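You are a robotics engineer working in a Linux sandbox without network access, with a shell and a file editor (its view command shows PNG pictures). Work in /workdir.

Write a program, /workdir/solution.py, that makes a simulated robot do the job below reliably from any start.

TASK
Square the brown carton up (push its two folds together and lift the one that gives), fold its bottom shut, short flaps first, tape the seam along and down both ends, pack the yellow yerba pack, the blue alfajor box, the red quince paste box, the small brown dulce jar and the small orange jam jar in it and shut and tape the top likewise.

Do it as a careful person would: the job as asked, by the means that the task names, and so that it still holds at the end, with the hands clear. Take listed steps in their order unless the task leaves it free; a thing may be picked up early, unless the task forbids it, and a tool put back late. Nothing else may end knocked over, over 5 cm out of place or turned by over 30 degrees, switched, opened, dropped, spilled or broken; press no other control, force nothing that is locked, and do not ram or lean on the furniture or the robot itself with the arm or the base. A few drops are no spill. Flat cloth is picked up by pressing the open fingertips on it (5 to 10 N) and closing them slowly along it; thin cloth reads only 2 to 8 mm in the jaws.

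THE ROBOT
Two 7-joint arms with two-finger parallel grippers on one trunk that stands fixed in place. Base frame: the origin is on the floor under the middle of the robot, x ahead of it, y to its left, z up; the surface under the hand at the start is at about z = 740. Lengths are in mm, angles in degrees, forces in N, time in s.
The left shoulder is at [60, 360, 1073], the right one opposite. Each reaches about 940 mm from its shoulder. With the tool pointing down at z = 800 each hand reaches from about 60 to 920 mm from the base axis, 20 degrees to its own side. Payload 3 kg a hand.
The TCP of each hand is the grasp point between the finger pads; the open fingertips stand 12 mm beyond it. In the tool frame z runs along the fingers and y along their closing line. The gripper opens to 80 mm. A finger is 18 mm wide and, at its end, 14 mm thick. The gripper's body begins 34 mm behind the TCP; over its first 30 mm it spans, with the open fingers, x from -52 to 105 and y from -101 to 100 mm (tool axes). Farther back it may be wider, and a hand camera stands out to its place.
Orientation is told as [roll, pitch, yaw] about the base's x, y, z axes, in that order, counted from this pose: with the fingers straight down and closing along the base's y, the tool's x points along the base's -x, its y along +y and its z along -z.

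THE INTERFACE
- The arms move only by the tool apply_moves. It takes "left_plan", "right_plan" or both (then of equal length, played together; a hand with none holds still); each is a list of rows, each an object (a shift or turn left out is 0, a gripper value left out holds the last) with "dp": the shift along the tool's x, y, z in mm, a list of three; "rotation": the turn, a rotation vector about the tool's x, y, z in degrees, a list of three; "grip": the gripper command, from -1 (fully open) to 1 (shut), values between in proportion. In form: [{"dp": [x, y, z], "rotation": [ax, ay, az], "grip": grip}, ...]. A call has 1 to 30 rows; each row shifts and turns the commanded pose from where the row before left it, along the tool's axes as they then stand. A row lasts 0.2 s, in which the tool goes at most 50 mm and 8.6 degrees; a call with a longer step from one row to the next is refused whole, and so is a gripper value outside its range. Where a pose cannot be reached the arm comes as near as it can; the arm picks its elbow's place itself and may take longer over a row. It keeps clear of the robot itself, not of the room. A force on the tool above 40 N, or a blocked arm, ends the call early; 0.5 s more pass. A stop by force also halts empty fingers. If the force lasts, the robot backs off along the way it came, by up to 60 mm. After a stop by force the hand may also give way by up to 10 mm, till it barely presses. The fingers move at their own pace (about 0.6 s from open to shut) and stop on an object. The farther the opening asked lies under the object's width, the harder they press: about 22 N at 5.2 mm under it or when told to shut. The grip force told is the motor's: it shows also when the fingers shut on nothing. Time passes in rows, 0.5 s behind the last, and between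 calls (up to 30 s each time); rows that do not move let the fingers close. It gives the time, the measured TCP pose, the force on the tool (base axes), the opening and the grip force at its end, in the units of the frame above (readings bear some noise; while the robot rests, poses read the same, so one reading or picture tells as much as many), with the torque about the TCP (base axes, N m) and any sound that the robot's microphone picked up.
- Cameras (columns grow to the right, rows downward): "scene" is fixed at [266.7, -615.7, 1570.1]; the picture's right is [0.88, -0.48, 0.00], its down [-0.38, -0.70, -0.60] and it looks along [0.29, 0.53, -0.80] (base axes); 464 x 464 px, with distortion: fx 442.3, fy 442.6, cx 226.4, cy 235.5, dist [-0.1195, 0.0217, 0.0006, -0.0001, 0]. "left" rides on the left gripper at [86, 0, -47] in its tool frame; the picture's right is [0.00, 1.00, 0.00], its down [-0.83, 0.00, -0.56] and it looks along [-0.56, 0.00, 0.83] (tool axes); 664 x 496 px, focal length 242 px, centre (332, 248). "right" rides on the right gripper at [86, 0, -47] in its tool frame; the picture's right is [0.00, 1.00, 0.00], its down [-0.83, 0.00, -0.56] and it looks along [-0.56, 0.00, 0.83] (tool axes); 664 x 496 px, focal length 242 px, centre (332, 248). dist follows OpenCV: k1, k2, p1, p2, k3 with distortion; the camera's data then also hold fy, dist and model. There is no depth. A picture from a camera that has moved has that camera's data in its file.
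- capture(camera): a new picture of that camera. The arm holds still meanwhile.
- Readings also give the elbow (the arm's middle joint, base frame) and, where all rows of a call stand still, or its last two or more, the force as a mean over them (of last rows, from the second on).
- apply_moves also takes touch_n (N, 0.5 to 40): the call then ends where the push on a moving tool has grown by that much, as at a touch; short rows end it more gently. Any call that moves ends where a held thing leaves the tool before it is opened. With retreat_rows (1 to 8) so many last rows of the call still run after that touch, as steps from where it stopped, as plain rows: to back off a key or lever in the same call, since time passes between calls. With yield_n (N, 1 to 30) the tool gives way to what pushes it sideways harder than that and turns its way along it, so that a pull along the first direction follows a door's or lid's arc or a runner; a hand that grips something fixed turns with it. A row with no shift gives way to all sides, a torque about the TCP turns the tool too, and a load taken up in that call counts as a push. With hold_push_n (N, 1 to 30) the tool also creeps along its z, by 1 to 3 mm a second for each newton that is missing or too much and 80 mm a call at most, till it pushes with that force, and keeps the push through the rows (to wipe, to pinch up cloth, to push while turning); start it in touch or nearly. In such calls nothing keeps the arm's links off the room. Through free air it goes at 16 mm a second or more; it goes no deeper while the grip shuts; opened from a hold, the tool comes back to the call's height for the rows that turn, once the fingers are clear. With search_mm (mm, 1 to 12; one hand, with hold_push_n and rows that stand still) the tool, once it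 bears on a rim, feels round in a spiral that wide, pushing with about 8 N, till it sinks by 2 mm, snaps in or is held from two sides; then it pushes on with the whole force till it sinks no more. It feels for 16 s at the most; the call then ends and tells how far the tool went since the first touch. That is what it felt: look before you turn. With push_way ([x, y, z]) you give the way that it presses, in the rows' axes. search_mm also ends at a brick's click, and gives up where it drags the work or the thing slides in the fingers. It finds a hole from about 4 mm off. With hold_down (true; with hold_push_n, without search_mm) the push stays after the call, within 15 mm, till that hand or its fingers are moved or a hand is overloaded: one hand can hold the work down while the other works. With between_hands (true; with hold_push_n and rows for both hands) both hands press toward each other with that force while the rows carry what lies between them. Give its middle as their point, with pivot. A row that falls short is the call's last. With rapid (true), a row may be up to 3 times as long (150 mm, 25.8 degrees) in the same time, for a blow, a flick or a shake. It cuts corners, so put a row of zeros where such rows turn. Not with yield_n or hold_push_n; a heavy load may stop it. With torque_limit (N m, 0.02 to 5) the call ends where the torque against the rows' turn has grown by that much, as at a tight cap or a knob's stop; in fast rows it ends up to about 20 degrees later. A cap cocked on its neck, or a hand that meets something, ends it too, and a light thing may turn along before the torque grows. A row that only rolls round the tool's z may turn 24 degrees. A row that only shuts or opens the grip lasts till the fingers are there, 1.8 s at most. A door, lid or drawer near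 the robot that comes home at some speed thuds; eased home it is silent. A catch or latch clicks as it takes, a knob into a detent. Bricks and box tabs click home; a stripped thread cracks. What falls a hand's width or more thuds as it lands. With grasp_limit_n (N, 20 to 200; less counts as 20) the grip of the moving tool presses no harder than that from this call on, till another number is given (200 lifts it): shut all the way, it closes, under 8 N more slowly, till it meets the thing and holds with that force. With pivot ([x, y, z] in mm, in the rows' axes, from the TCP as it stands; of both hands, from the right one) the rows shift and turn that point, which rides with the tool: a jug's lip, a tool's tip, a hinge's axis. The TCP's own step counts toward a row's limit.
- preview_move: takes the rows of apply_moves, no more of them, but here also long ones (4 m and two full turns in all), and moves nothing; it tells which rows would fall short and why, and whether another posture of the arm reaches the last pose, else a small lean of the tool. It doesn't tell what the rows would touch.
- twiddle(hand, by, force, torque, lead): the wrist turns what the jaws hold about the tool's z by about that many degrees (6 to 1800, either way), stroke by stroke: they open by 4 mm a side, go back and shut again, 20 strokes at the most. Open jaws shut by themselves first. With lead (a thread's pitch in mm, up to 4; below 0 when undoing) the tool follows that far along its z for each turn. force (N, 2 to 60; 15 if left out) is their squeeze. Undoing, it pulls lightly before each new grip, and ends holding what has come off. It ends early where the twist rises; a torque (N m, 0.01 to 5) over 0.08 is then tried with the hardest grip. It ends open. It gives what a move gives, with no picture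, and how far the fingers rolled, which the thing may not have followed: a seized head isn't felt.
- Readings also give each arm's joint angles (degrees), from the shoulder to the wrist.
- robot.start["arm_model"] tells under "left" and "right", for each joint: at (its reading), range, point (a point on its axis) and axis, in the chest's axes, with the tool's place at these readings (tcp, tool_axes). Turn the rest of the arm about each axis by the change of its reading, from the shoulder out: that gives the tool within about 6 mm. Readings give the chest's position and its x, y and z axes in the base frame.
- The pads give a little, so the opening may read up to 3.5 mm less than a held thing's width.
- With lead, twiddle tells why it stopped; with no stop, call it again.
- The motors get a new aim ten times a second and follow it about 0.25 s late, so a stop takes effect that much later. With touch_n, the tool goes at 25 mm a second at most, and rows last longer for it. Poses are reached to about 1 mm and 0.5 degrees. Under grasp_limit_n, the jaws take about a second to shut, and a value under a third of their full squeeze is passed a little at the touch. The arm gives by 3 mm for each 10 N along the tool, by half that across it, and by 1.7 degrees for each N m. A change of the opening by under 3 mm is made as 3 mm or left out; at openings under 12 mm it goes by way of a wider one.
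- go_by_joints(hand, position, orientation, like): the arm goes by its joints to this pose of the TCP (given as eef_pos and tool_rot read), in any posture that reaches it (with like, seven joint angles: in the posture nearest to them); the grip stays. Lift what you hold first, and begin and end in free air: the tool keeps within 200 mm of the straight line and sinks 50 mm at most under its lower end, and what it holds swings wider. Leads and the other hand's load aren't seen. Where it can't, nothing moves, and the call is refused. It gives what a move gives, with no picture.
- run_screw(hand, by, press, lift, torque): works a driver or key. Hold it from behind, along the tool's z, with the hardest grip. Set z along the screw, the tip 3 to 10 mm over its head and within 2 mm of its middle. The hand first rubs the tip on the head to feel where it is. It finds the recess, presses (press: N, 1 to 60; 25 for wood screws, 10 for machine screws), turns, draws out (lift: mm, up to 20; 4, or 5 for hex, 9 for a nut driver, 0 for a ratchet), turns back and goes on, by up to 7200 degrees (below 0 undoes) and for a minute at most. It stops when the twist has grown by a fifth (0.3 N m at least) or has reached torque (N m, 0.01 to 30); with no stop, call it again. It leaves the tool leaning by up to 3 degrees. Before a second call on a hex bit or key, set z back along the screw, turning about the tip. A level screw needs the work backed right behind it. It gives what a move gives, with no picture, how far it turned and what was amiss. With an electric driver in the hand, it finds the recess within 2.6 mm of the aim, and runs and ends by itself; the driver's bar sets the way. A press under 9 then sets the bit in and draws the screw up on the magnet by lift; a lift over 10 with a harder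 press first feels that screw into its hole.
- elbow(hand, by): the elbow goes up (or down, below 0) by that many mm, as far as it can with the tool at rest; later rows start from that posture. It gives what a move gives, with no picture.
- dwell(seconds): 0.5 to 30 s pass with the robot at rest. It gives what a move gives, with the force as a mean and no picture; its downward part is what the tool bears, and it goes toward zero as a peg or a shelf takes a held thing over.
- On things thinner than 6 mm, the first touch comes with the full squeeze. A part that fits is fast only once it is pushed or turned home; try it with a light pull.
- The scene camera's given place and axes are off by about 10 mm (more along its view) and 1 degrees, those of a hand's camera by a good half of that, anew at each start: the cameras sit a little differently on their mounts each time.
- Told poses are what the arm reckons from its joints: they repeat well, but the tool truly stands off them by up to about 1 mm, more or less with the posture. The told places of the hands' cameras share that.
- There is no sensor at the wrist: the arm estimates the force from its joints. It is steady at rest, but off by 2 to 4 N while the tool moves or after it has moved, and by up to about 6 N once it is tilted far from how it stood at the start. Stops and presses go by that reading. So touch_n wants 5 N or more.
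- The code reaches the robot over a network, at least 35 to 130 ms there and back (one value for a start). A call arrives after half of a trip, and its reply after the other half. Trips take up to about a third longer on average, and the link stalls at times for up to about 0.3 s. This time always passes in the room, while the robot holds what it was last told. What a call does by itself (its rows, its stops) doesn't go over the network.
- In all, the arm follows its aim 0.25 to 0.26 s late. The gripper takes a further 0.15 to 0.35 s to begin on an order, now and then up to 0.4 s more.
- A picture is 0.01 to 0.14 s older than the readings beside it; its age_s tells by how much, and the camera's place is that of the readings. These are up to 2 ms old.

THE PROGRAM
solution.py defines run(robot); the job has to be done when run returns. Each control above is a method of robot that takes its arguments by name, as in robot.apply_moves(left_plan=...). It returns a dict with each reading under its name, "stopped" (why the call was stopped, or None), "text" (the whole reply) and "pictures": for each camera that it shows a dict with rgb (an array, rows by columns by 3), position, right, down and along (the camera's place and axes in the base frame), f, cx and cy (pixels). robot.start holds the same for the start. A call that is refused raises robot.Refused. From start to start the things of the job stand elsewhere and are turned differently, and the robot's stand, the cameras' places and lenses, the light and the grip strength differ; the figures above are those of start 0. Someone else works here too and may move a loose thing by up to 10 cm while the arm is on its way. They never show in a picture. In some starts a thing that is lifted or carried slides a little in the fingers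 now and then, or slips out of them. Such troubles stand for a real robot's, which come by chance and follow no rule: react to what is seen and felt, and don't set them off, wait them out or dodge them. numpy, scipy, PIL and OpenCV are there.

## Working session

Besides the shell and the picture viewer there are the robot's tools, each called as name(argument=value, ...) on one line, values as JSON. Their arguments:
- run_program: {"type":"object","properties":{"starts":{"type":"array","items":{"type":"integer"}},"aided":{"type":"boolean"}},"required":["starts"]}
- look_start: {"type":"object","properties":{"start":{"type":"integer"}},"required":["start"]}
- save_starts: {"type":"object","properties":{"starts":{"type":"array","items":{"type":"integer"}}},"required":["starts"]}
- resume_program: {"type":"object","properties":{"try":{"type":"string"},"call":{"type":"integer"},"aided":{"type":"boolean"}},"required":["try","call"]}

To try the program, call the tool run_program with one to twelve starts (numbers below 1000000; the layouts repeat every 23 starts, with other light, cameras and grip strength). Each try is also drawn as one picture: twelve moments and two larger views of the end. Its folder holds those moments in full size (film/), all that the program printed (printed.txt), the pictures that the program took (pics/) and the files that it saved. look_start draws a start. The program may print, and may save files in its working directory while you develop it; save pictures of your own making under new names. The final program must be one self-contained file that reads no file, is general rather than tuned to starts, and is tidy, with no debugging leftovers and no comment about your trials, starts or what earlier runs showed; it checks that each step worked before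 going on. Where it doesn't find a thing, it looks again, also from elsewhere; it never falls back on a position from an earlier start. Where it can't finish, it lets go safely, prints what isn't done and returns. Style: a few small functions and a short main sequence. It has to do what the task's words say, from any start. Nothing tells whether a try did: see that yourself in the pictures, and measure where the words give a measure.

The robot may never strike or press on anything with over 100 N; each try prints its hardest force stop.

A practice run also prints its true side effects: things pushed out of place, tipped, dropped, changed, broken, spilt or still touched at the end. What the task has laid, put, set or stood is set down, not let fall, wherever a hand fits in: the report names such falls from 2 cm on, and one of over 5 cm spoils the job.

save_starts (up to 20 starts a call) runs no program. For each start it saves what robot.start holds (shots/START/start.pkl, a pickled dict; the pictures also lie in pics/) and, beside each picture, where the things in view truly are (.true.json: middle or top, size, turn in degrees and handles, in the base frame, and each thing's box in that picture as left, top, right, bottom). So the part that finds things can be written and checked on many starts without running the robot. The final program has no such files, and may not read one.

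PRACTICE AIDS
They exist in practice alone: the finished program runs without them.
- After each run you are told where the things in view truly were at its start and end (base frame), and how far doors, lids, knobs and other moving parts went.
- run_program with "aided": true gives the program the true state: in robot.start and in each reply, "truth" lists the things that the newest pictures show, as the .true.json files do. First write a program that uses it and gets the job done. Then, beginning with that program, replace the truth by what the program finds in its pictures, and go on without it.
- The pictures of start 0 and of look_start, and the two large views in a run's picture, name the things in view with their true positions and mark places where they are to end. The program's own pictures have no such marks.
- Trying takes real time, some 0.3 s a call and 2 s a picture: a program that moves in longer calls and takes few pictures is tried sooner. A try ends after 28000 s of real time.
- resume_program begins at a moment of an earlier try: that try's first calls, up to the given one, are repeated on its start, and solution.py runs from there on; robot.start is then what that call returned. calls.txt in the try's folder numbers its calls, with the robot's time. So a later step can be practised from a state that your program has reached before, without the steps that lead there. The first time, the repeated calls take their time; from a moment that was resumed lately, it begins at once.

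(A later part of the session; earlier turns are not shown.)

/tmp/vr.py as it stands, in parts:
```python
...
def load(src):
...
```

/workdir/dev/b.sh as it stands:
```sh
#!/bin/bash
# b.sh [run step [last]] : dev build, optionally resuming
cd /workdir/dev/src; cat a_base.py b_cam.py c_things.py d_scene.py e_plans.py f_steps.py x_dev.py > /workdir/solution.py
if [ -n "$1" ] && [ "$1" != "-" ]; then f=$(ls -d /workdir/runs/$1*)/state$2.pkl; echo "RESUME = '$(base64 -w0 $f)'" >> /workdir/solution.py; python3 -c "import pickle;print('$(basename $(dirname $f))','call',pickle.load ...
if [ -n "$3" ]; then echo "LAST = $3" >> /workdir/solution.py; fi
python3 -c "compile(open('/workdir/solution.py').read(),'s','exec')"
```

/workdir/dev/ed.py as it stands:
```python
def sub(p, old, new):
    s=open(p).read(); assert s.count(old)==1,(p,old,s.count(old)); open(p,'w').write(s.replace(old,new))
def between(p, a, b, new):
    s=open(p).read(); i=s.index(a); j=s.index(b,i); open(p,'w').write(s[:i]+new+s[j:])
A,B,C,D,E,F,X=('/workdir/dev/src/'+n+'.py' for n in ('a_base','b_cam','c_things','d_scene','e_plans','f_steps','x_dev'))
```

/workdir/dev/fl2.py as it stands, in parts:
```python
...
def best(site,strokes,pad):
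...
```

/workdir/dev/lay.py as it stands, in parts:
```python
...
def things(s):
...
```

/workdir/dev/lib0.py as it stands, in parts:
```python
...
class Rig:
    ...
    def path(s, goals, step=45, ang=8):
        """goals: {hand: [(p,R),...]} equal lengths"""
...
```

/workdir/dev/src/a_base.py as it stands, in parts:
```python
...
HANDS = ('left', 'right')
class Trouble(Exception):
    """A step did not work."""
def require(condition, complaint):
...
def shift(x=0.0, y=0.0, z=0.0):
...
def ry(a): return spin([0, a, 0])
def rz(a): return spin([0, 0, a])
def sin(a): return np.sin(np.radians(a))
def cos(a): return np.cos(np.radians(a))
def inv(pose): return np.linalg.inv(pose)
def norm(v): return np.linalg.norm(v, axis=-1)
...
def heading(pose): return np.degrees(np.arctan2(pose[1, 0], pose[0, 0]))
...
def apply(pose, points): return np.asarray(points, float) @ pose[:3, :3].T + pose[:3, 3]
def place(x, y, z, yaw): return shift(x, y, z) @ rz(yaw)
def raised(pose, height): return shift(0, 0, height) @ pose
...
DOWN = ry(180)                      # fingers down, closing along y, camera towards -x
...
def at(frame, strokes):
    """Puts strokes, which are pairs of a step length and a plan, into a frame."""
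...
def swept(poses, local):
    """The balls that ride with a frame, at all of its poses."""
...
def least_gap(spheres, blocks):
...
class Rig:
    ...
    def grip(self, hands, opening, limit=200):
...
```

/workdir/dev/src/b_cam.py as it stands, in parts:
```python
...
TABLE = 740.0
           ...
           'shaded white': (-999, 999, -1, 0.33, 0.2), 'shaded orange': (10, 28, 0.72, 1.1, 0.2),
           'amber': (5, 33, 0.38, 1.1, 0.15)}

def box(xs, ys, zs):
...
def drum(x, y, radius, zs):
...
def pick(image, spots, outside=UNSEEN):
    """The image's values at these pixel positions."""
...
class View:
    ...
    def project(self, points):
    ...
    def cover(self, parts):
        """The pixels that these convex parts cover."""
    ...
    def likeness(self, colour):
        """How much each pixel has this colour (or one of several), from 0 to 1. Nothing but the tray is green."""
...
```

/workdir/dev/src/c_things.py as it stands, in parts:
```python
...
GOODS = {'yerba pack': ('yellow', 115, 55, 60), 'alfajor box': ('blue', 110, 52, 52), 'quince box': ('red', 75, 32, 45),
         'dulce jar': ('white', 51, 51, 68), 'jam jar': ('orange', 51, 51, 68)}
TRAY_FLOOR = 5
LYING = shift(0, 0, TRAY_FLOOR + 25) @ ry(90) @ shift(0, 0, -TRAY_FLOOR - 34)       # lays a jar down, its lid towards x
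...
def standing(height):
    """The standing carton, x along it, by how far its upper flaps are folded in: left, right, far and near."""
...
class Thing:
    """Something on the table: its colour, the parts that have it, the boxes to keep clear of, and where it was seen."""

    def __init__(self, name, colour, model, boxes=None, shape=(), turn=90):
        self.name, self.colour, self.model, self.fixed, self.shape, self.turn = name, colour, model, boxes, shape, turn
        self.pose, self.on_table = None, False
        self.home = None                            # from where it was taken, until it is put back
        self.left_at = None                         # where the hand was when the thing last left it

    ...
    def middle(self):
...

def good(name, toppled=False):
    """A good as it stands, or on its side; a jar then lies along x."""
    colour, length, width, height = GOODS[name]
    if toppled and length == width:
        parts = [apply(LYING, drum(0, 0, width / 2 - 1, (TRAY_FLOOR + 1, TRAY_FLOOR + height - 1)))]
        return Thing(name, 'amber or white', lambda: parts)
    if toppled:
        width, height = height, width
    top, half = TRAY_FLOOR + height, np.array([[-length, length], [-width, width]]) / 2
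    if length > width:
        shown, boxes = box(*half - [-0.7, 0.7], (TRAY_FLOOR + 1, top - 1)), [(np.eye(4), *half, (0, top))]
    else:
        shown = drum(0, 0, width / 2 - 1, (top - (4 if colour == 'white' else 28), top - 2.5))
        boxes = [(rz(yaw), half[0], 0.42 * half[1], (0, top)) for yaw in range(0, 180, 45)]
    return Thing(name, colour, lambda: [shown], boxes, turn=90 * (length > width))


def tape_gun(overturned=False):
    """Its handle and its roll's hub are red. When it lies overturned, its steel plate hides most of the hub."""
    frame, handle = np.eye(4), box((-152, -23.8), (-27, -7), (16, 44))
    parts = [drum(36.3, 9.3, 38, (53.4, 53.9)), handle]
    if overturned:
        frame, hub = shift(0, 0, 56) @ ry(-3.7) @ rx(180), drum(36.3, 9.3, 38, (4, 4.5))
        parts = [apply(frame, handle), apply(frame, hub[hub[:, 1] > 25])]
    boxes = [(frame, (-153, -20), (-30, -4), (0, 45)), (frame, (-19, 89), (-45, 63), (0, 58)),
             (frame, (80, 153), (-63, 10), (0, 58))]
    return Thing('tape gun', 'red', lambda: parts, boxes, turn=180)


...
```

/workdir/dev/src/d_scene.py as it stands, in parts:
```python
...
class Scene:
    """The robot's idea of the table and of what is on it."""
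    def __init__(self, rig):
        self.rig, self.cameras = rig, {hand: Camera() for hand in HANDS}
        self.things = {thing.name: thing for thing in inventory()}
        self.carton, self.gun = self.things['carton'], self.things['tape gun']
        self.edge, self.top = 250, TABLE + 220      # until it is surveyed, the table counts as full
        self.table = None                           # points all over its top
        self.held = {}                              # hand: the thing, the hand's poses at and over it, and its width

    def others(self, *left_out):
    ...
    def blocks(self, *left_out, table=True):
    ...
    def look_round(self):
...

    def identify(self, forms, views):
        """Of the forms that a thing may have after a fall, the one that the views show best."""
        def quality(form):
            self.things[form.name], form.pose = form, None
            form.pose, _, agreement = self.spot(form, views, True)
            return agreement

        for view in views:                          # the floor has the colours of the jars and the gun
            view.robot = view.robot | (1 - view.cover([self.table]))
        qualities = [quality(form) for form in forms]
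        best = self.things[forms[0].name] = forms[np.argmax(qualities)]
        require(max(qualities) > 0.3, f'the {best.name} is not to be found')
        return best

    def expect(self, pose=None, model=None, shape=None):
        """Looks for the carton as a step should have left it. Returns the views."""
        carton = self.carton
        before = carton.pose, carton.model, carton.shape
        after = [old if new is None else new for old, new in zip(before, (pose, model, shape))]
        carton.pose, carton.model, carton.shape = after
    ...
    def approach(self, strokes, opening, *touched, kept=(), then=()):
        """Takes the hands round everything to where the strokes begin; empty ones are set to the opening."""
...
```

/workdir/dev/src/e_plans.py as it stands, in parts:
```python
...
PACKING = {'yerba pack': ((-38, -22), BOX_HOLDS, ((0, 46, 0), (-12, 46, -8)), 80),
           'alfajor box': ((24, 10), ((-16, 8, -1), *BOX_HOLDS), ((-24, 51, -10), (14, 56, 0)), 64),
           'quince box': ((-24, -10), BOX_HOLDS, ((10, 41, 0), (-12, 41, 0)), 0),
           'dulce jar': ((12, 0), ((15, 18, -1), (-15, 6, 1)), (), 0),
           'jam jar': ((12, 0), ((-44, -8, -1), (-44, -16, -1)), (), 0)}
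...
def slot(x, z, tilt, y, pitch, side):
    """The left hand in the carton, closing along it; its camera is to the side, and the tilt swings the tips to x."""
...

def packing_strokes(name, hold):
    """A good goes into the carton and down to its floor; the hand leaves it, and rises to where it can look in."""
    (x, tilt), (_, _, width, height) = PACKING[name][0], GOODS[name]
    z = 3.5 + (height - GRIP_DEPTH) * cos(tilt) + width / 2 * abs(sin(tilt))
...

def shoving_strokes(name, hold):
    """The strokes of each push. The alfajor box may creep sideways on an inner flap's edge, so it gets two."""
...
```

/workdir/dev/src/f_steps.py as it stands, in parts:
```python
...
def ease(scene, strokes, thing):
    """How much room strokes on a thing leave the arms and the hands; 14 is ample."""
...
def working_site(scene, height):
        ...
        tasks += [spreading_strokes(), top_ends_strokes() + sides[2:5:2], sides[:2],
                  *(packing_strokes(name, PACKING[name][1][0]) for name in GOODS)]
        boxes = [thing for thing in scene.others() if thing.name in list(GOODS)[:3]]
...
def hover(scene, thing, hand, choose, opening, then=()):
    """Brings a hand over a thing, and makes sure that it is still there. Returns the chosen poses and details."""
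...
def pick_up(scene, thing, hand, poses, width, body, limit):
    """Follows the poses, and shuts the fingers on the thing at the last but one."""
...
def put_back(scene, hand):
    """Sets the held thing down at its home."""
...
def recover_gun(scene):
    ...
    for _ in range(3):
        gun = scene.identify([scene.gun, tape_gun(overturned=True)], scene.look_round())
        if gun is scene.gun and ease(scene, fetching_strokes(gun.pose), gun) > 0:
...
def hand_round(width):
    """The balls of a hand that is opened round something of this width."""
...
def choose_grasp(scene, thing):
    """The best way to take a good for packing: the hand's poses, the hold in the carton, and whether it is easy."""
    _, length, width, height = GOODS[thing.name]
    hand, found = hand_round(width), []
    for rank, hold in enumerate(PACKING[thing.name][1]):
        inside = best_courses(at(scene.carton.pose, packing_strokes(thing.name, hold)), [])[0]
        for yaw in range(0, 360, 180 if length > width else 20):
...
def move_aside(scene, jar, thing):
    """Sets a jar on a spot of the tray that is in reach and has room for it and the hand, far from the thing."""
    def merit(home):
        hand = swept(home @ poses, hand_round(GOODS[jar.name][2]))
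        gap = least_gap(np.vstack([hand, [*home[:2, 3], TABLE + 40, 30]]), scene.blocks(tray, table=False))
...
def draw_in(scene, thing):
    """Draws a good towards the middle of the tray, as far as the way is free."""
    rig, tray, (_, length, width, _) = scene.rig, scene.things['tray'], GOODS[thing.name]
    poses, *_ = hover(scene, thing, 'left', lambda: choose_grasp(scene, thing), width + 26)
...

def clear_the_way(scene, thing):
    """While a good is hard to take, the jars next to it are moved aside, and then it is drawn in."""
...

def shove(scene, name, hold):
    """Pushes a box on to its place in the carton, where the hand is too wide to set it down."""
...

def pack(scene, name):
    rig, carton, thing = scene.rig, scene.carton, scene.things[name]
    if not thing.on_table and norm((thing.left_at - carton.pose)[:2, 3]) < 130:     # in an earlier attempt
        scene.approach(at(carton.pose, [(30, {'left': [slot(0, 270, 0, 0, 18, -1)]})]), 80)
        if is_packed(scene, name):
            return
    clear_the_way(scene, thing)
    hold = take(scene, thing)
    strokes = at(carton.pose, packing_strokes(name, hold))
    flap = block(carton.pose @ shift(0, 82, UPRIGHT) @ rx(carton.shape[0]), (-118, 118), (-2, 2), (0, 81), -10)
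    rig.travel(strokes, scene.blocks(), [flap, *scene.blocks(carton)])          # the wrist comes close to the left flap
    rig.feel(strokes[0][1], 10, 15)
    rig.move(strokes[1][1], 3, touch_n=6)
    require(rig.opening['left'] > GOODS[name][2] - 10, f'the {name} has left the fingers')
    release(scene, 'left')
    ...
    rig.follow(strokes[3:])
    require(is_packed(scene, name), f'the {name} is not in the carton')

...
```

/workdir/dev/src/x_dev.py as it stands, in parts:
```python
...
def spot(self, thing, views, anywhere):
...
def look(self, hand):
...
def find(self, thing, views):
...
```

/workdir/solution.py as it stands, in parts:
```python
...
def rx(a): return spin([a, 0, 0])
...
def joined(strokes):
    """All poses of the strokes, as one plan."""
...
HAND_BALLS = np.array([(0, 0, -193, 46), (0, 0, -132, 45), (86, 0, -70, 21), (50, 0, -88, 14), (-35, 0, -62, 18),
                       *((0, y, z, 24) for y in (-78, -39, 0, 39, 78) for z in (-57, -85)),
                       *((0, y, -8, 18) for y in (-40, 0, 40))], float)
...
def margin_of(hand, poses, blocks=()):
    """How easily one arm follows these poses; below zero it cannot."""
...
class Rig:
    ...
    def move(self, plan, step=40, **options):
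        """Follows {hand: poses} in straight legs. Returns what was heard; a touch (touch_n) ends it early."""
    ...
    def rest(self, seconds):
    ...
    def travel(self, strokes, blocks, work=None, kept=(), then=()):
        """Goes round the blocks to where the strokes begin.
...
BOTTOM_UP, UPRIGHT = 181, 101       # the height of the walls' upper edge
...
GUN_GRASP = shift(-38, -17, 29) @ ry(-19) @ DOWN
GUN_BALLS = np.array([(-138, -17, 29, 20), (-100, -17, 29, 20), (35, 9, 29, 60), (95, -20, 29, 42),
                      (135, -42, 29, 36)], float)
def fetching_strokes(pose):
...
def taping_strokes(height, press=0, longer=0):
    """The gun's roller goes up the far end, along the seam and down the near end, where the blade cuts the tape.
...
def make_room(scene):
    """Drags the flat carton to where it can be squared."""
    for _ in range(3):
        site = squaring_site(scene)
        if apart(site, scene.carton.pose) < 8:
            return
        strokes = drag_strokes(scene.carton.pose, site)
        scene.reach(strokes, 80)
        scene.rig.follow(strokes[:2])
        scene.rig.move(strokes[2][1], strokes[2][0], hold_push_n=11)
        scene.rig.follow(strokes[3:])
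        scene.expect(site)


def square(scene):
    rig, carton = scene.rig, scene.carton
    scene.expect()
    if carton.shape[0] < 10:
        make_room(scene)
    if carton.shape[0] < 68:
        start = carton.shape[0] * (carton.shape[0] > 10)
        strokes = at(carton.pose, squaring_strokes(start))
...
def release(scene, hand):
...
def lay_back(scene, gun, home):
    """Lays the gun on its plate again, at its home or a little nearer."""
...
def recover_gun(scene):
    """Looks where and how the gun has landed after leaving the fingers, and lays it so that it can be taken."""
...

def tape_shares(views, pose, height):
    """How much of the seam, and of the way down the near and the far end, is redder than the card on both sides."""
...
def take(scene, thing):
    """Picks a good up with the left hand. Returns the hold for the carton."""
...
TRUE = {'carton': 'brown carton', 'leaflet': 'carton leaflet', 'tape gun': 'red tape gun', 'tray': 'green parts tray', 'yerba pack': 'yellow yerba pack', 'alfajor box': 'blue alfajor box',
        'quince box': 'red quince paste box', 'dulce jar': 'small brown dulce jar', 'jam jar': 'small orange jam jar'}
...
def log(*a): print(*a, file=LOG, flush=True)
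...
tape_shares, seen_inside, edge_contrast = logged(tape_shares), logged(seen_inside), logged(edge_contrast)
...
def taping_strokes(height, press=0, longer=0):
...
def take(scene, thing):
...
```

View /workdir/dev/a.png

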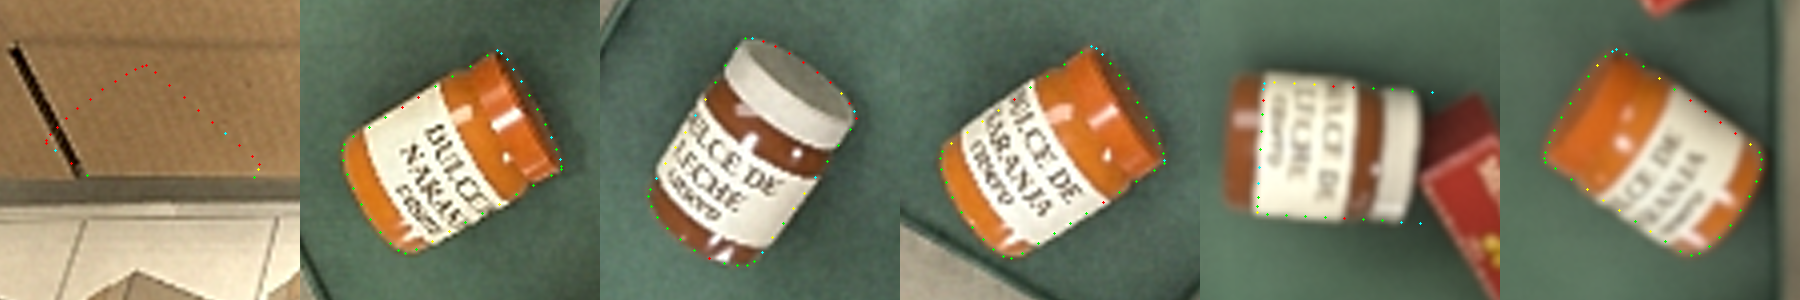

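```bash
cd /workdir/dev; cat > /tmp/e6.py <<'E'
import sys; sys.path.insert(0,'/workdir/dev')
from ed import *
sub(B,"'amber': (5, 33, 0.38, 1.1, 0.15)","'amber': (5, 33, 0.22, 1.1, 0.15)")
between(C,"def good(name","def tape_gun(",'''def good(name, toppled=False):
    """A good as it stands or, if that makes a difference, on its side; a jar then lies along x."""
    colour, length, width, height = GOODS[name]
    if toppled and height > width + 10:
        length, width, height = max(length, height), width if 'jar' in name else height, width
    top, half = TRAY_FLOOR + height, np.array([[-length, length], [-width, width]]) / 2
    shown, boxes = box(*half - [-0.7, 0.7], (TRAY_FLOOR + 1, top - 1)), [(np.eye(4), *half, (0, top))]
    if length == width:
        shown = drum(0, 0, width / 2 - 1, (top - (4 if colour == 'white' else 28), top - 2.5))
        boxes = [(rz(yaw), half[0], 0.42 * half[1], (0, top)) for yaw in range(0, 180, 45)]
    elif 'jar' in name:
        colour, shown = 'amber or white', apply(LYING, drum(0, 0, width / 2 - 1, TRAY_FLOOR + np.array([1, length - 1])))
    return Thing(name, colour, lambda: [shown], boxes, turn=90 * (length > width), size=(length, width, height))


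''')
sub(C,'''boxes=None, shape=(), turn=90):
        self.name, self.colour, self.model, self.fixed, self.shape, self.turn = name, colour, model, boxes, shape, turn
        self.pose, self.on_table = None, False
''','''boxes=None, shape=(), turn=90, size=None):
        self.name, self.colour, self.model, self.fixed, self.shape, self.turn = name, colour, model, boxes, shape, turn
        self.size, self.pose, self.on_table = size, None, False
''')
between(D,"    def identify(self","    def expect(self",'''    def identify(self, forms):
        """Looks round for a thing that may have fallen. Returns the form that it has now, and the views."""
        name, views, fits = forms[0].name, self.look_round(), []
        before = self.things[name]
        before.on_table = False
        for view in views:                          # the floor has the colours of the jars and the gun
            view.robot = view.robot | (1 - view.cover([self.table]))
        for form in forms:
            form.pose = before.pose
            fits.append((*self.spot(form, views, True), form))
        pose, _, quality, form = max(fits, key=lambda found: found[2])
        require(quality > 0.3, f'the {name} is not to be found')
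        self.things[name], form.pose, form.on_table = form, pose, True
        return form, views

''')
sub(D,"""        self.held = {}    ""","""        self.begun = set()                          # the goods whose packing has been tried
        self.held = {}    """)
sub(F,"gun = scene.identify([scene.gun, tape_gun(overturned=True)], scene.look_round())","gun, _ = scene.identify([scene.gun, tape_gun(overturned=True)])")
sub(E,'''def packing_strokes(name, hold):''','''def packing_strokes(thing, hold):''')
sub(E,"(x, tilt), (_, _, width, height) = PACKING[name][0], GOODS[name]","(x, tilt), (_, width, height) = PACKING[thing.name][0], thing.size")
sub(F,"*(packing_strokes(name, PACKING[name][1][0]) for name in GOODS)]","*(packing_strokes(scene.things[name], PACKING[name][1][0]) for name in GOODS)]")
sub(F,"    _, length, width, height = GOODS[thing.name]\n    hand, found","    length, width, height = thing.size\n    hand, found")
sub(F,"packing_strokes(thing.name, hold)), [])[0]","packing_strokes(thing, hold)), [])[0]")
sub(F,"    _, length, width, height = GOODS[thing.name]\n    poses, hold, _","    length, width, height = thing.size\n    poses, hold, _")
sub(F,"hand_round(GOODS[jar.name][2])","hand_round(jar.size[1])")
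sub(F,"rig, tray, (_, length, width, _) = scene.rig, scene.things['tray'], GOODS[thing.name]","rig, tray, (length, width, _) = scene.rig, scene.things['tray'], thing.size")
between(F,"def clear_the_way(","def shove(",'''def jars_beside(scene, thing):
    """The standing jars next to a thing, from left to right."""
    jars = [jar for jar in scene.others(thing) if not jar.turn and norm(jar.middle() - thing.middle()) < 110]
    return sorted(jars, key=lambda jar: -jar.middle()[1])


def clear_the_way(scene, thing):
    """While a good is hard to take, the jars next to it are moved aside, and then it is drawn in."""
    for jar in jars_beside(scene, thing):
        if not choose_grasp(scene, thing)[2]:
            move_aside(scene, jar, thing)
    if not choose_grasp(scene, thing)[2] and 40 < norm((thing.middle() - scene.things['tray'].middle())[:2]) < 160:
        draw_in(scene, thing)


def facing_lid(views, jar):
    """The pose of a lying jar with x towards its lid, which is redder than the jam and paler than the dulce."""
    def redness(pose):
        band = apply(pose @ LYING, [(-25 * cos(a), 25 * sin(a), TRAY_FLOOR + 62.5) for a in range(-40, 41, 8)])
        rgb = np.vstack([pick(view.smooth, view.project(band))[pick(view.hidden, view.project(band), 1) == 0]
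                         for view in views]) + 0.01
        return np.median(rgb[:, 0] / rgb[:, 1])

    return (max if jar.name == 'jam jar' else min)(jar.pose, jar.pose @ rz(180), key=redness)


def right_jar(scene, jar, views):
    """Takes a lying jar by its neck and stands it on the tray; failing that, it is laid there another way round."""
    def left(poses): return [(20, {'left': list(poses)})]

    def choose():
        start = facing_lid(views, jar) @ LYING
        options = [(righting_poses(start, grasp), grasp, upright) for grasp, upright in NECK_GRASPS]
        return max(options, key=lambda option: min(ease(scene, left(option[0]), jar), 4 if option[2] else 0))

    for other in jars_beside(scene, jar):
        if ease(scene, left(choose()[0]), jar) < 4:
            move_aside(scene, other, jar)
    poses, grasp, upright = hover(scene, jar, 'left', choose, 72)
    pick_up(scene, jar, 'left', poses, 47, np.array([[0, 0, TRAY_FLOOR + 25, 42]]), 20)
    grasp = grasp if upright else LYING @ grasp
    poses, yaws = [grasp, raised(grasp, 110)], range(0, 360, 30) if upright else (180, 210, 150)
    spots = apply(scene.things['tray'].pose, box((0, -45, 45), (0, -50, 50, -95, 95), [0]))
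    jar.home = max((place(*spot, yaw) for spot in spots for yaw in yaws),
                   key=lambda home: ease(scene, left(home @ poses), jar))
    scene.held['left'] = jar, poses, scene.rig.opening['left']
    put_back(scene, 'left')


def recover_good(scene, name):
    """Looks where and how a good lies after a mishap. A jar that has fallen over is stood up."""
    for _ in range(4):
        thing, views = scene.identify([good(name), good(name, toppled=True)])
        if thing.colour == GOODS[name][0]:
            return
        right_jar(scene, thing, views)
    raise Trouble(f'the {name} does not stay upright')


def seen_inside(view, pose, thing):
    """How well the best patch in the carton shows the top of this good."""
    colour, (length, width, height) = thing.colour, thing.size
    xs, colour = (range(-100, 101, 5), colour) if length > width else (range(-5, 36, 5), 'shaded ' + colour)
    patches = box(xs, range(-60, 61, 5), [3.5 + height])[:, None] + drum(0, 0, min(width / 2 - 8, 14), [0])
    return pick(view.likeness(colour), view.project(apply(pose, patches))).mean(1).max()


def is_packed(scene, thing):
    scene.rig.grip(['left'], 80)
    views = [scene.look(hand) for hand in HANDS]
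    scene.find(scene.carton, views)
    return seen_inside(views[0], scene.carton.pose, thing) > 0.58


''')
sub(E,'''def shoving_strokes(''','''def shoving_strokes(''')
open(E,'a').write('''

# the hand leans against a jar's axis, so that it is clear of the table both while the jar lies and while it stands;
# with the last grasps it is not, and can only turn the lying jar round
NECK_GRASPS = [(shift(0, 0, TRAY_FLOOR + 55) @ ry(-lean) @ rz(camera) @ DOWN, lean < 80) for lean, camera in (
    (45, 0), (35, 0), (60, 180), (70, 180), (78, 180), (90, 0), (90, 180), (110, 0), (115, 180))]


def righting_poses(start, grasp):
    near = start @ grasp @ shift(0, 0, -60)
    return [raised(near, 70), near, start @ grasp, raised(start @ grasp, 110)]
''')
between(F,"def pack(scene, name):","    clear_the_way(scene, thing)",'''def pack(scene, name):
    rig, carton, thing = scene.rig, scene.carton, scene.things[name]
    if thing.left_at is not None and not thing.on_table and norm((thing.left_at - carton.pose)[:2, 3]) < 130:
        scene.approach(at(carton.pose, [(30, {'left': [slot(0, 270, 0, 0, 18, -1)]})]), 80)
        if is_packed(scene, good(name) if 'jar' in name else thing):                # in an earlier attempt
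            return
    if name in scene.begun or not thing.on_table:
        recover_good(scene, name)
    scene.begun.add(name)
    thing = scene.things[name]
''')
sub(F,"strokes = at(carton.pose, packing_strokes(name, hold))","strokes = at(carton.pose, packing_strokes(thing, hold))")
sub(F,"rig.opening['left'] > GOODS[name][2] - 10","rig.opening['left'] > thing.size[1] - 10")
sub(F,"require(is_packed(scene, name), f'the","require(is_packed(scene, thing), f'the")
E
python3 /tmp/e6.py; cat > /tmp/j5.py <<'E'
import sys; sys.path.insert(0,'/workdir/dev')
from rp import *
import collections
S={}
for d in sorted(glob.glob('/workdir/runs/0[89]*_*/state14.pkl')): S[int(d.split('start')[1].split('/')[0])%23]=d
rng=np.random.default_rng(0); C=collections.Counter()
def left(poses): return [(20, {'left': list(poses)})]
for k,d in sorted(S.items()):
    s=pickle.load(open(d,'rb')); sc=Scene(None); sc.edge=s['edge']; sc.top=TABLE
    for n,t in sc.things.items(): t.pose,t.shape=s['things'][n]; t.on_table=t.pose is not None
    sc.carton.model=standing(int(s['height'])); home=sc.things['dulce jar'].pose; tray=sc.things['tray']
    jar=sc.things['dulce jar']=good('dulce jar',True); jar.on_table=True
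    for i in range(6):
        while True:
            jar.pose=shift(*rng.normal(0,45,2))@home@rz(rng.uniform(0,360))
            if least_gap(swept([jar.pose],np.array([(-9,0,30,25),(9,0,30,25.)])),sc.blocks(jar,tray,table=False))>0 and (np.abs(apply(inv(tray.pose),jar.pose[:3,3])[:2])<[75,125]).all(): break
        def choose():
            options=[(righting_poses(jar.pose@LYING,g),g,u,j) for j,(g,u) in enumerate(NECK_GRASPS)]
            return max(options,key=lambda o:min(ease(sc,left(o[0]),jar),4 if o[2] else 0))
        o=choose(); e=ease(sc,left(o[0]),jar); moved=False
        if e<4 and jars_beside(sc,jar):
            sc.things['jam jar'].on_table=False; moved=True; o=choose(); e=ease(sc,left(o[0]),jar); sc.things['jam jar'].on_table=True
        g=o[1] if o[2] else LYING@o[1]; poses=[g,raised(g,110)]; yaws=range(0,360,30) if o[2] else (180,210,150)
        t0=time.time(); e2=max(ease(sc,left(place(*sp,yaw)@poses),jar) for sp in apply(tray.pose,box((0,-45,45),(0,-50,50,-95,95),[0])) for yaw in yaws)
        C['opt',o[3]]+=1; C['moved',moved]+=1
        if min(e,e2)<0: print(k,np.round([*jar.pose[:2,3],heading(jar.pose)]),o[3],round(e),round(e2),moved)
print(sorted(C.items()),time.time()-t0)
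E
OMP_NUM_THREADS=1 timeout 570 python3 /tmp/j5.py
```

```text
2 [667. 150. -26.] 3 -6 14 False
4 [ 879.  145. -107.] 0 -99 14 True
4 [905. 137. 155.] 0 -15 14 False
4 [868. 131. -49.] 8 -2 7 True
4 [ 894.  183. -120.] 0 -99 14 True
7 [679. 138. -73.] 2 -4 14 False
18 [686. -29. 171.] 5 -1 8 False
19 [689.  39. -50.] 8 -6 7 True
[(('moved', False), 98), (('moved', True), 40), (('opt', 0), 52), (('opt', 1), 3), (('opt', 2), 18), (('opt', 3), 18), (('opt', 4), 18), (('opt', 5), 22), (('opt', 6), 1), (('opt', 7), 3), (('opt', 8), 3)] 0.500920295715332
```

```bash
cd /workdir/dev; cat > /tmp/e7.py <<'E'
import sys; sys.path.insert(0,'/workdir/dev')
from ed import *
between(F,"    for _ in range(3):\n        gun, _ = scene.identify","def tape_shares(",'''    for _ in range(3):
        upright = tape_gun()
        gun, _ = scene.identify([upright, tape_gun(overturned=True)])
        if gun is upright and ease(scene, fetching_strokes(gun.pose), gun) > 0:
            gun.home, scene.gun = scene.gun.home, gun
            return
        lay_back(scene, gun, scene.gun.home)
    raise Trouble('the tape gun does not stay on its plate')


def fetch_gun(scene, height):
    if scene.gun.home is not None:
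        recover_gun(scene)
    gun, then = scene.gun, at(scene.carton.pose, taping_strokes(height))
    poses, = hover(scene, gun, 'right', lambda: [joined(fetching_strokes(gun.pose))['right']], 55, then)
    pick_up(scene, gun, 'right', poses, 21, GUN_BALLS, 200)


''')
sub(F,"""    colour, (length, width, height) = thing.colour, thing.size
    xs, colour = (range(-100, 101, 5), colour) if length > width else (range(-5, 36, 5), 'shaded ' + colour)
""","""    colour, (_, width, height) = GOODS[thing.name][0], thing.size
    xs, colour = (range(-5, 36, 5), 'shaded ' + colour) if 'jar' in thing.name else (range(-100, 101, 5), colour)
""")
sub(F,"        if is_packed(scene, good(name) if 'jar' in name else thing):                # in an earlier attempt\n","        if is_packed(scene, thing):             # in an earlier attempt\n")
sub(E,"(90, 0), (90, 180), (110, 0)","(90, 0), (110, 0)")
E
python3 /tmp/e7.py; cat > /tmp/r5.py <<'E'
IN_HAND = False
def show(spy, tag, name):
    spy.capture(camera='scene'); t = spy.T[TRUE[name]]; log('OBJ', spy.n, tag, name, t['centre'], t['yaw'], t['tilt'], t['foot_top_z'], 'age', spy.n - spy.seen[TRUE[name]])
def topple(scene, thing, rng):
    rig, tray = scene.rig, scene.things['tray']; clear_the_way(scene, thing); take(scene, thing); jar = 'jar' in thing.name
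    for _ in range(600):
        x, y = rng.uniform(-1, 1, 2) * (65, 115)
        p = tray.pose @ place(x, y, 75 if jar else 80, rng.uniform(0, 360)) @ (ry(-55) if jar else rx(rng.choice([-54, 54]))) @ DOWN
        poses = [raised(p, 110), p]; B = scene.blocks(tray)
        if margin_of('left', poses, B) > 5 and least_gap(swept([p], HAND_BALLS), B) > 5 and least_gap(swept([p], np.array([[0, 0, 30, 42.]])), scene.blocks(tray, table=False)) > 0: break
    rig.travel([(20, {'left': poses})], scene.blocks()); rig.move({'left': [p]}, 20); release(scene, 'left'); rig.grip(['left'], 80); rig.rest(2); rig.move({'left': [p @ shift(0, 0, -50), raised(p, 180)]}, 20)
_pack, _tape, _put_back, DONE = pack, tape, put_back, set()
def pack(scene, name):
    if name not in DONE and name in list(GOODS)[2:]:
        thing = scene.things[name]; DONE.add(name)
        if thing.on_table:
            topple(scene, thing, np.random.default_rng(int(thing.pose[0, 3] * 10))); show(scene.rig.robot, 'toppled', name); raise Trouble('toppled on purpose')
    _pack(scene, name); show(scene.rig.robot, 'packed', name)
def tape(scene, height):
    if height not in DONE: DONE.add(height); scene.drop = height == BOTTOM_UP
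    _tape(scene, height)
def put_back(scene, hand):
    if hand == 'right' and getattr(scene, 'drop', False):
        scene.drop = False; scene.force = True; rig, home = scene.rig, scene.gun.home; rng = np.random.default_rng(int(home[0, 3] * 10)); best = None
        for _ in range(300):
            p = shift(*rng.uniform((0, -110), (160, 20))) @ home @ rz(rng.uniform(-120, 120)); g = raised(p @ GUN_GRASP, 25); B = swept([p], GUN_BALLS)
            if B[:, 0].min() > scene.edge + 60 and B[:, 1].min() > scene.table[:, 1].min() + 50 and least_gap(B, scene.blocks(table=False)) > 30 and margin_of('right', [raised(g, 100), g], scene.blocks()) > 2:
                v = ease(scene, fetching_strokes(p), scene.gun)
                if best is None or v < best[0]: best = v, g
        g = best[1]; rig.travel([(20, {hand: [raised(g, 100), g]})], scene.blocks()); rig.move({hand: [g]}, 20); rig.grip([hand], 45); rig.rest(1); rig.move({hand: [raised(g, 100)]}, 20); rig.grip([hand], 0); log('DROP', best[0]); show(rig.robot, 'dropped', 'tape gun')
        raise Trouble('dropped on purpose')
    _put_back(scene, hand)
_identify, _ease, _ls, _rj = Scene.identify, ease, laying_strokes, right_jar
def identify(self, forms):
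    self.qs = []
    try: r = _identify(self, forms)
    finally: log('Q', forms[0].name, self.qs)
    log('ID', forms.index(r[0]), np.round([*r[0].pose[:2, 3], heading(r[0].pose)])); show(self.rig.robot, 'identified', forms[0].name)
    return r
Scene.identify = identify
def ease(scene, strokes, thing):
    if getattr(scene, 'force', False) and thing.name == 'tape gun' and len(strokes) == 1: scene.force = False; return -1
    return _ease(scene, strokes, thing)
def laying_strokes(start, end, lean, camera, swing): return _ls(start, end, 16 - lean, camera, swing)
def right_jar(scene, jar, views):
    log('LID', round(heading(facing_lid(views, jar)))); _rj(scene, jar, views)
STEPS = [(n, tape if s is _tape else pack if s is _pack else s, *d) for n, s, *d in STEPS]
E
./b.sh -; cat /tmp/r5.py >> /workdir/solution.py; cat mk2.sh; export OMP_NUM_THREADS=1; timeout 500 ./mk2.sh 3 2>&1 | tail -5 | cut -c1-300
```

```text
#!/bin/bash
cd /workdir/dev; printf '%s\n' "$@" | xargs -P2 -I{} sh -c 'python3 mock.py {} 2>&1 | tr "\n" " " | sed "s/The carton is packed and taped./OK/" | sed -E "s/ [0-9]+s  / /g" | sed -E "s,\([0-9]+ -[0-9]+ -?[0-9]+\) g[0-9]+ m\[[12][0-9]\,[123][0-9]\],,g" | cut -c1-420; echo' | grep --line-buffered .
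3 400      6s cage1:30/196  (595 -255 -8) g8 m[4] 2s cage2:19/140  (548 -241 28) g31 m[18,29,19,32,22] 4s cage0:28/121 H (-16, 8, -1)OK {} 22s 
```

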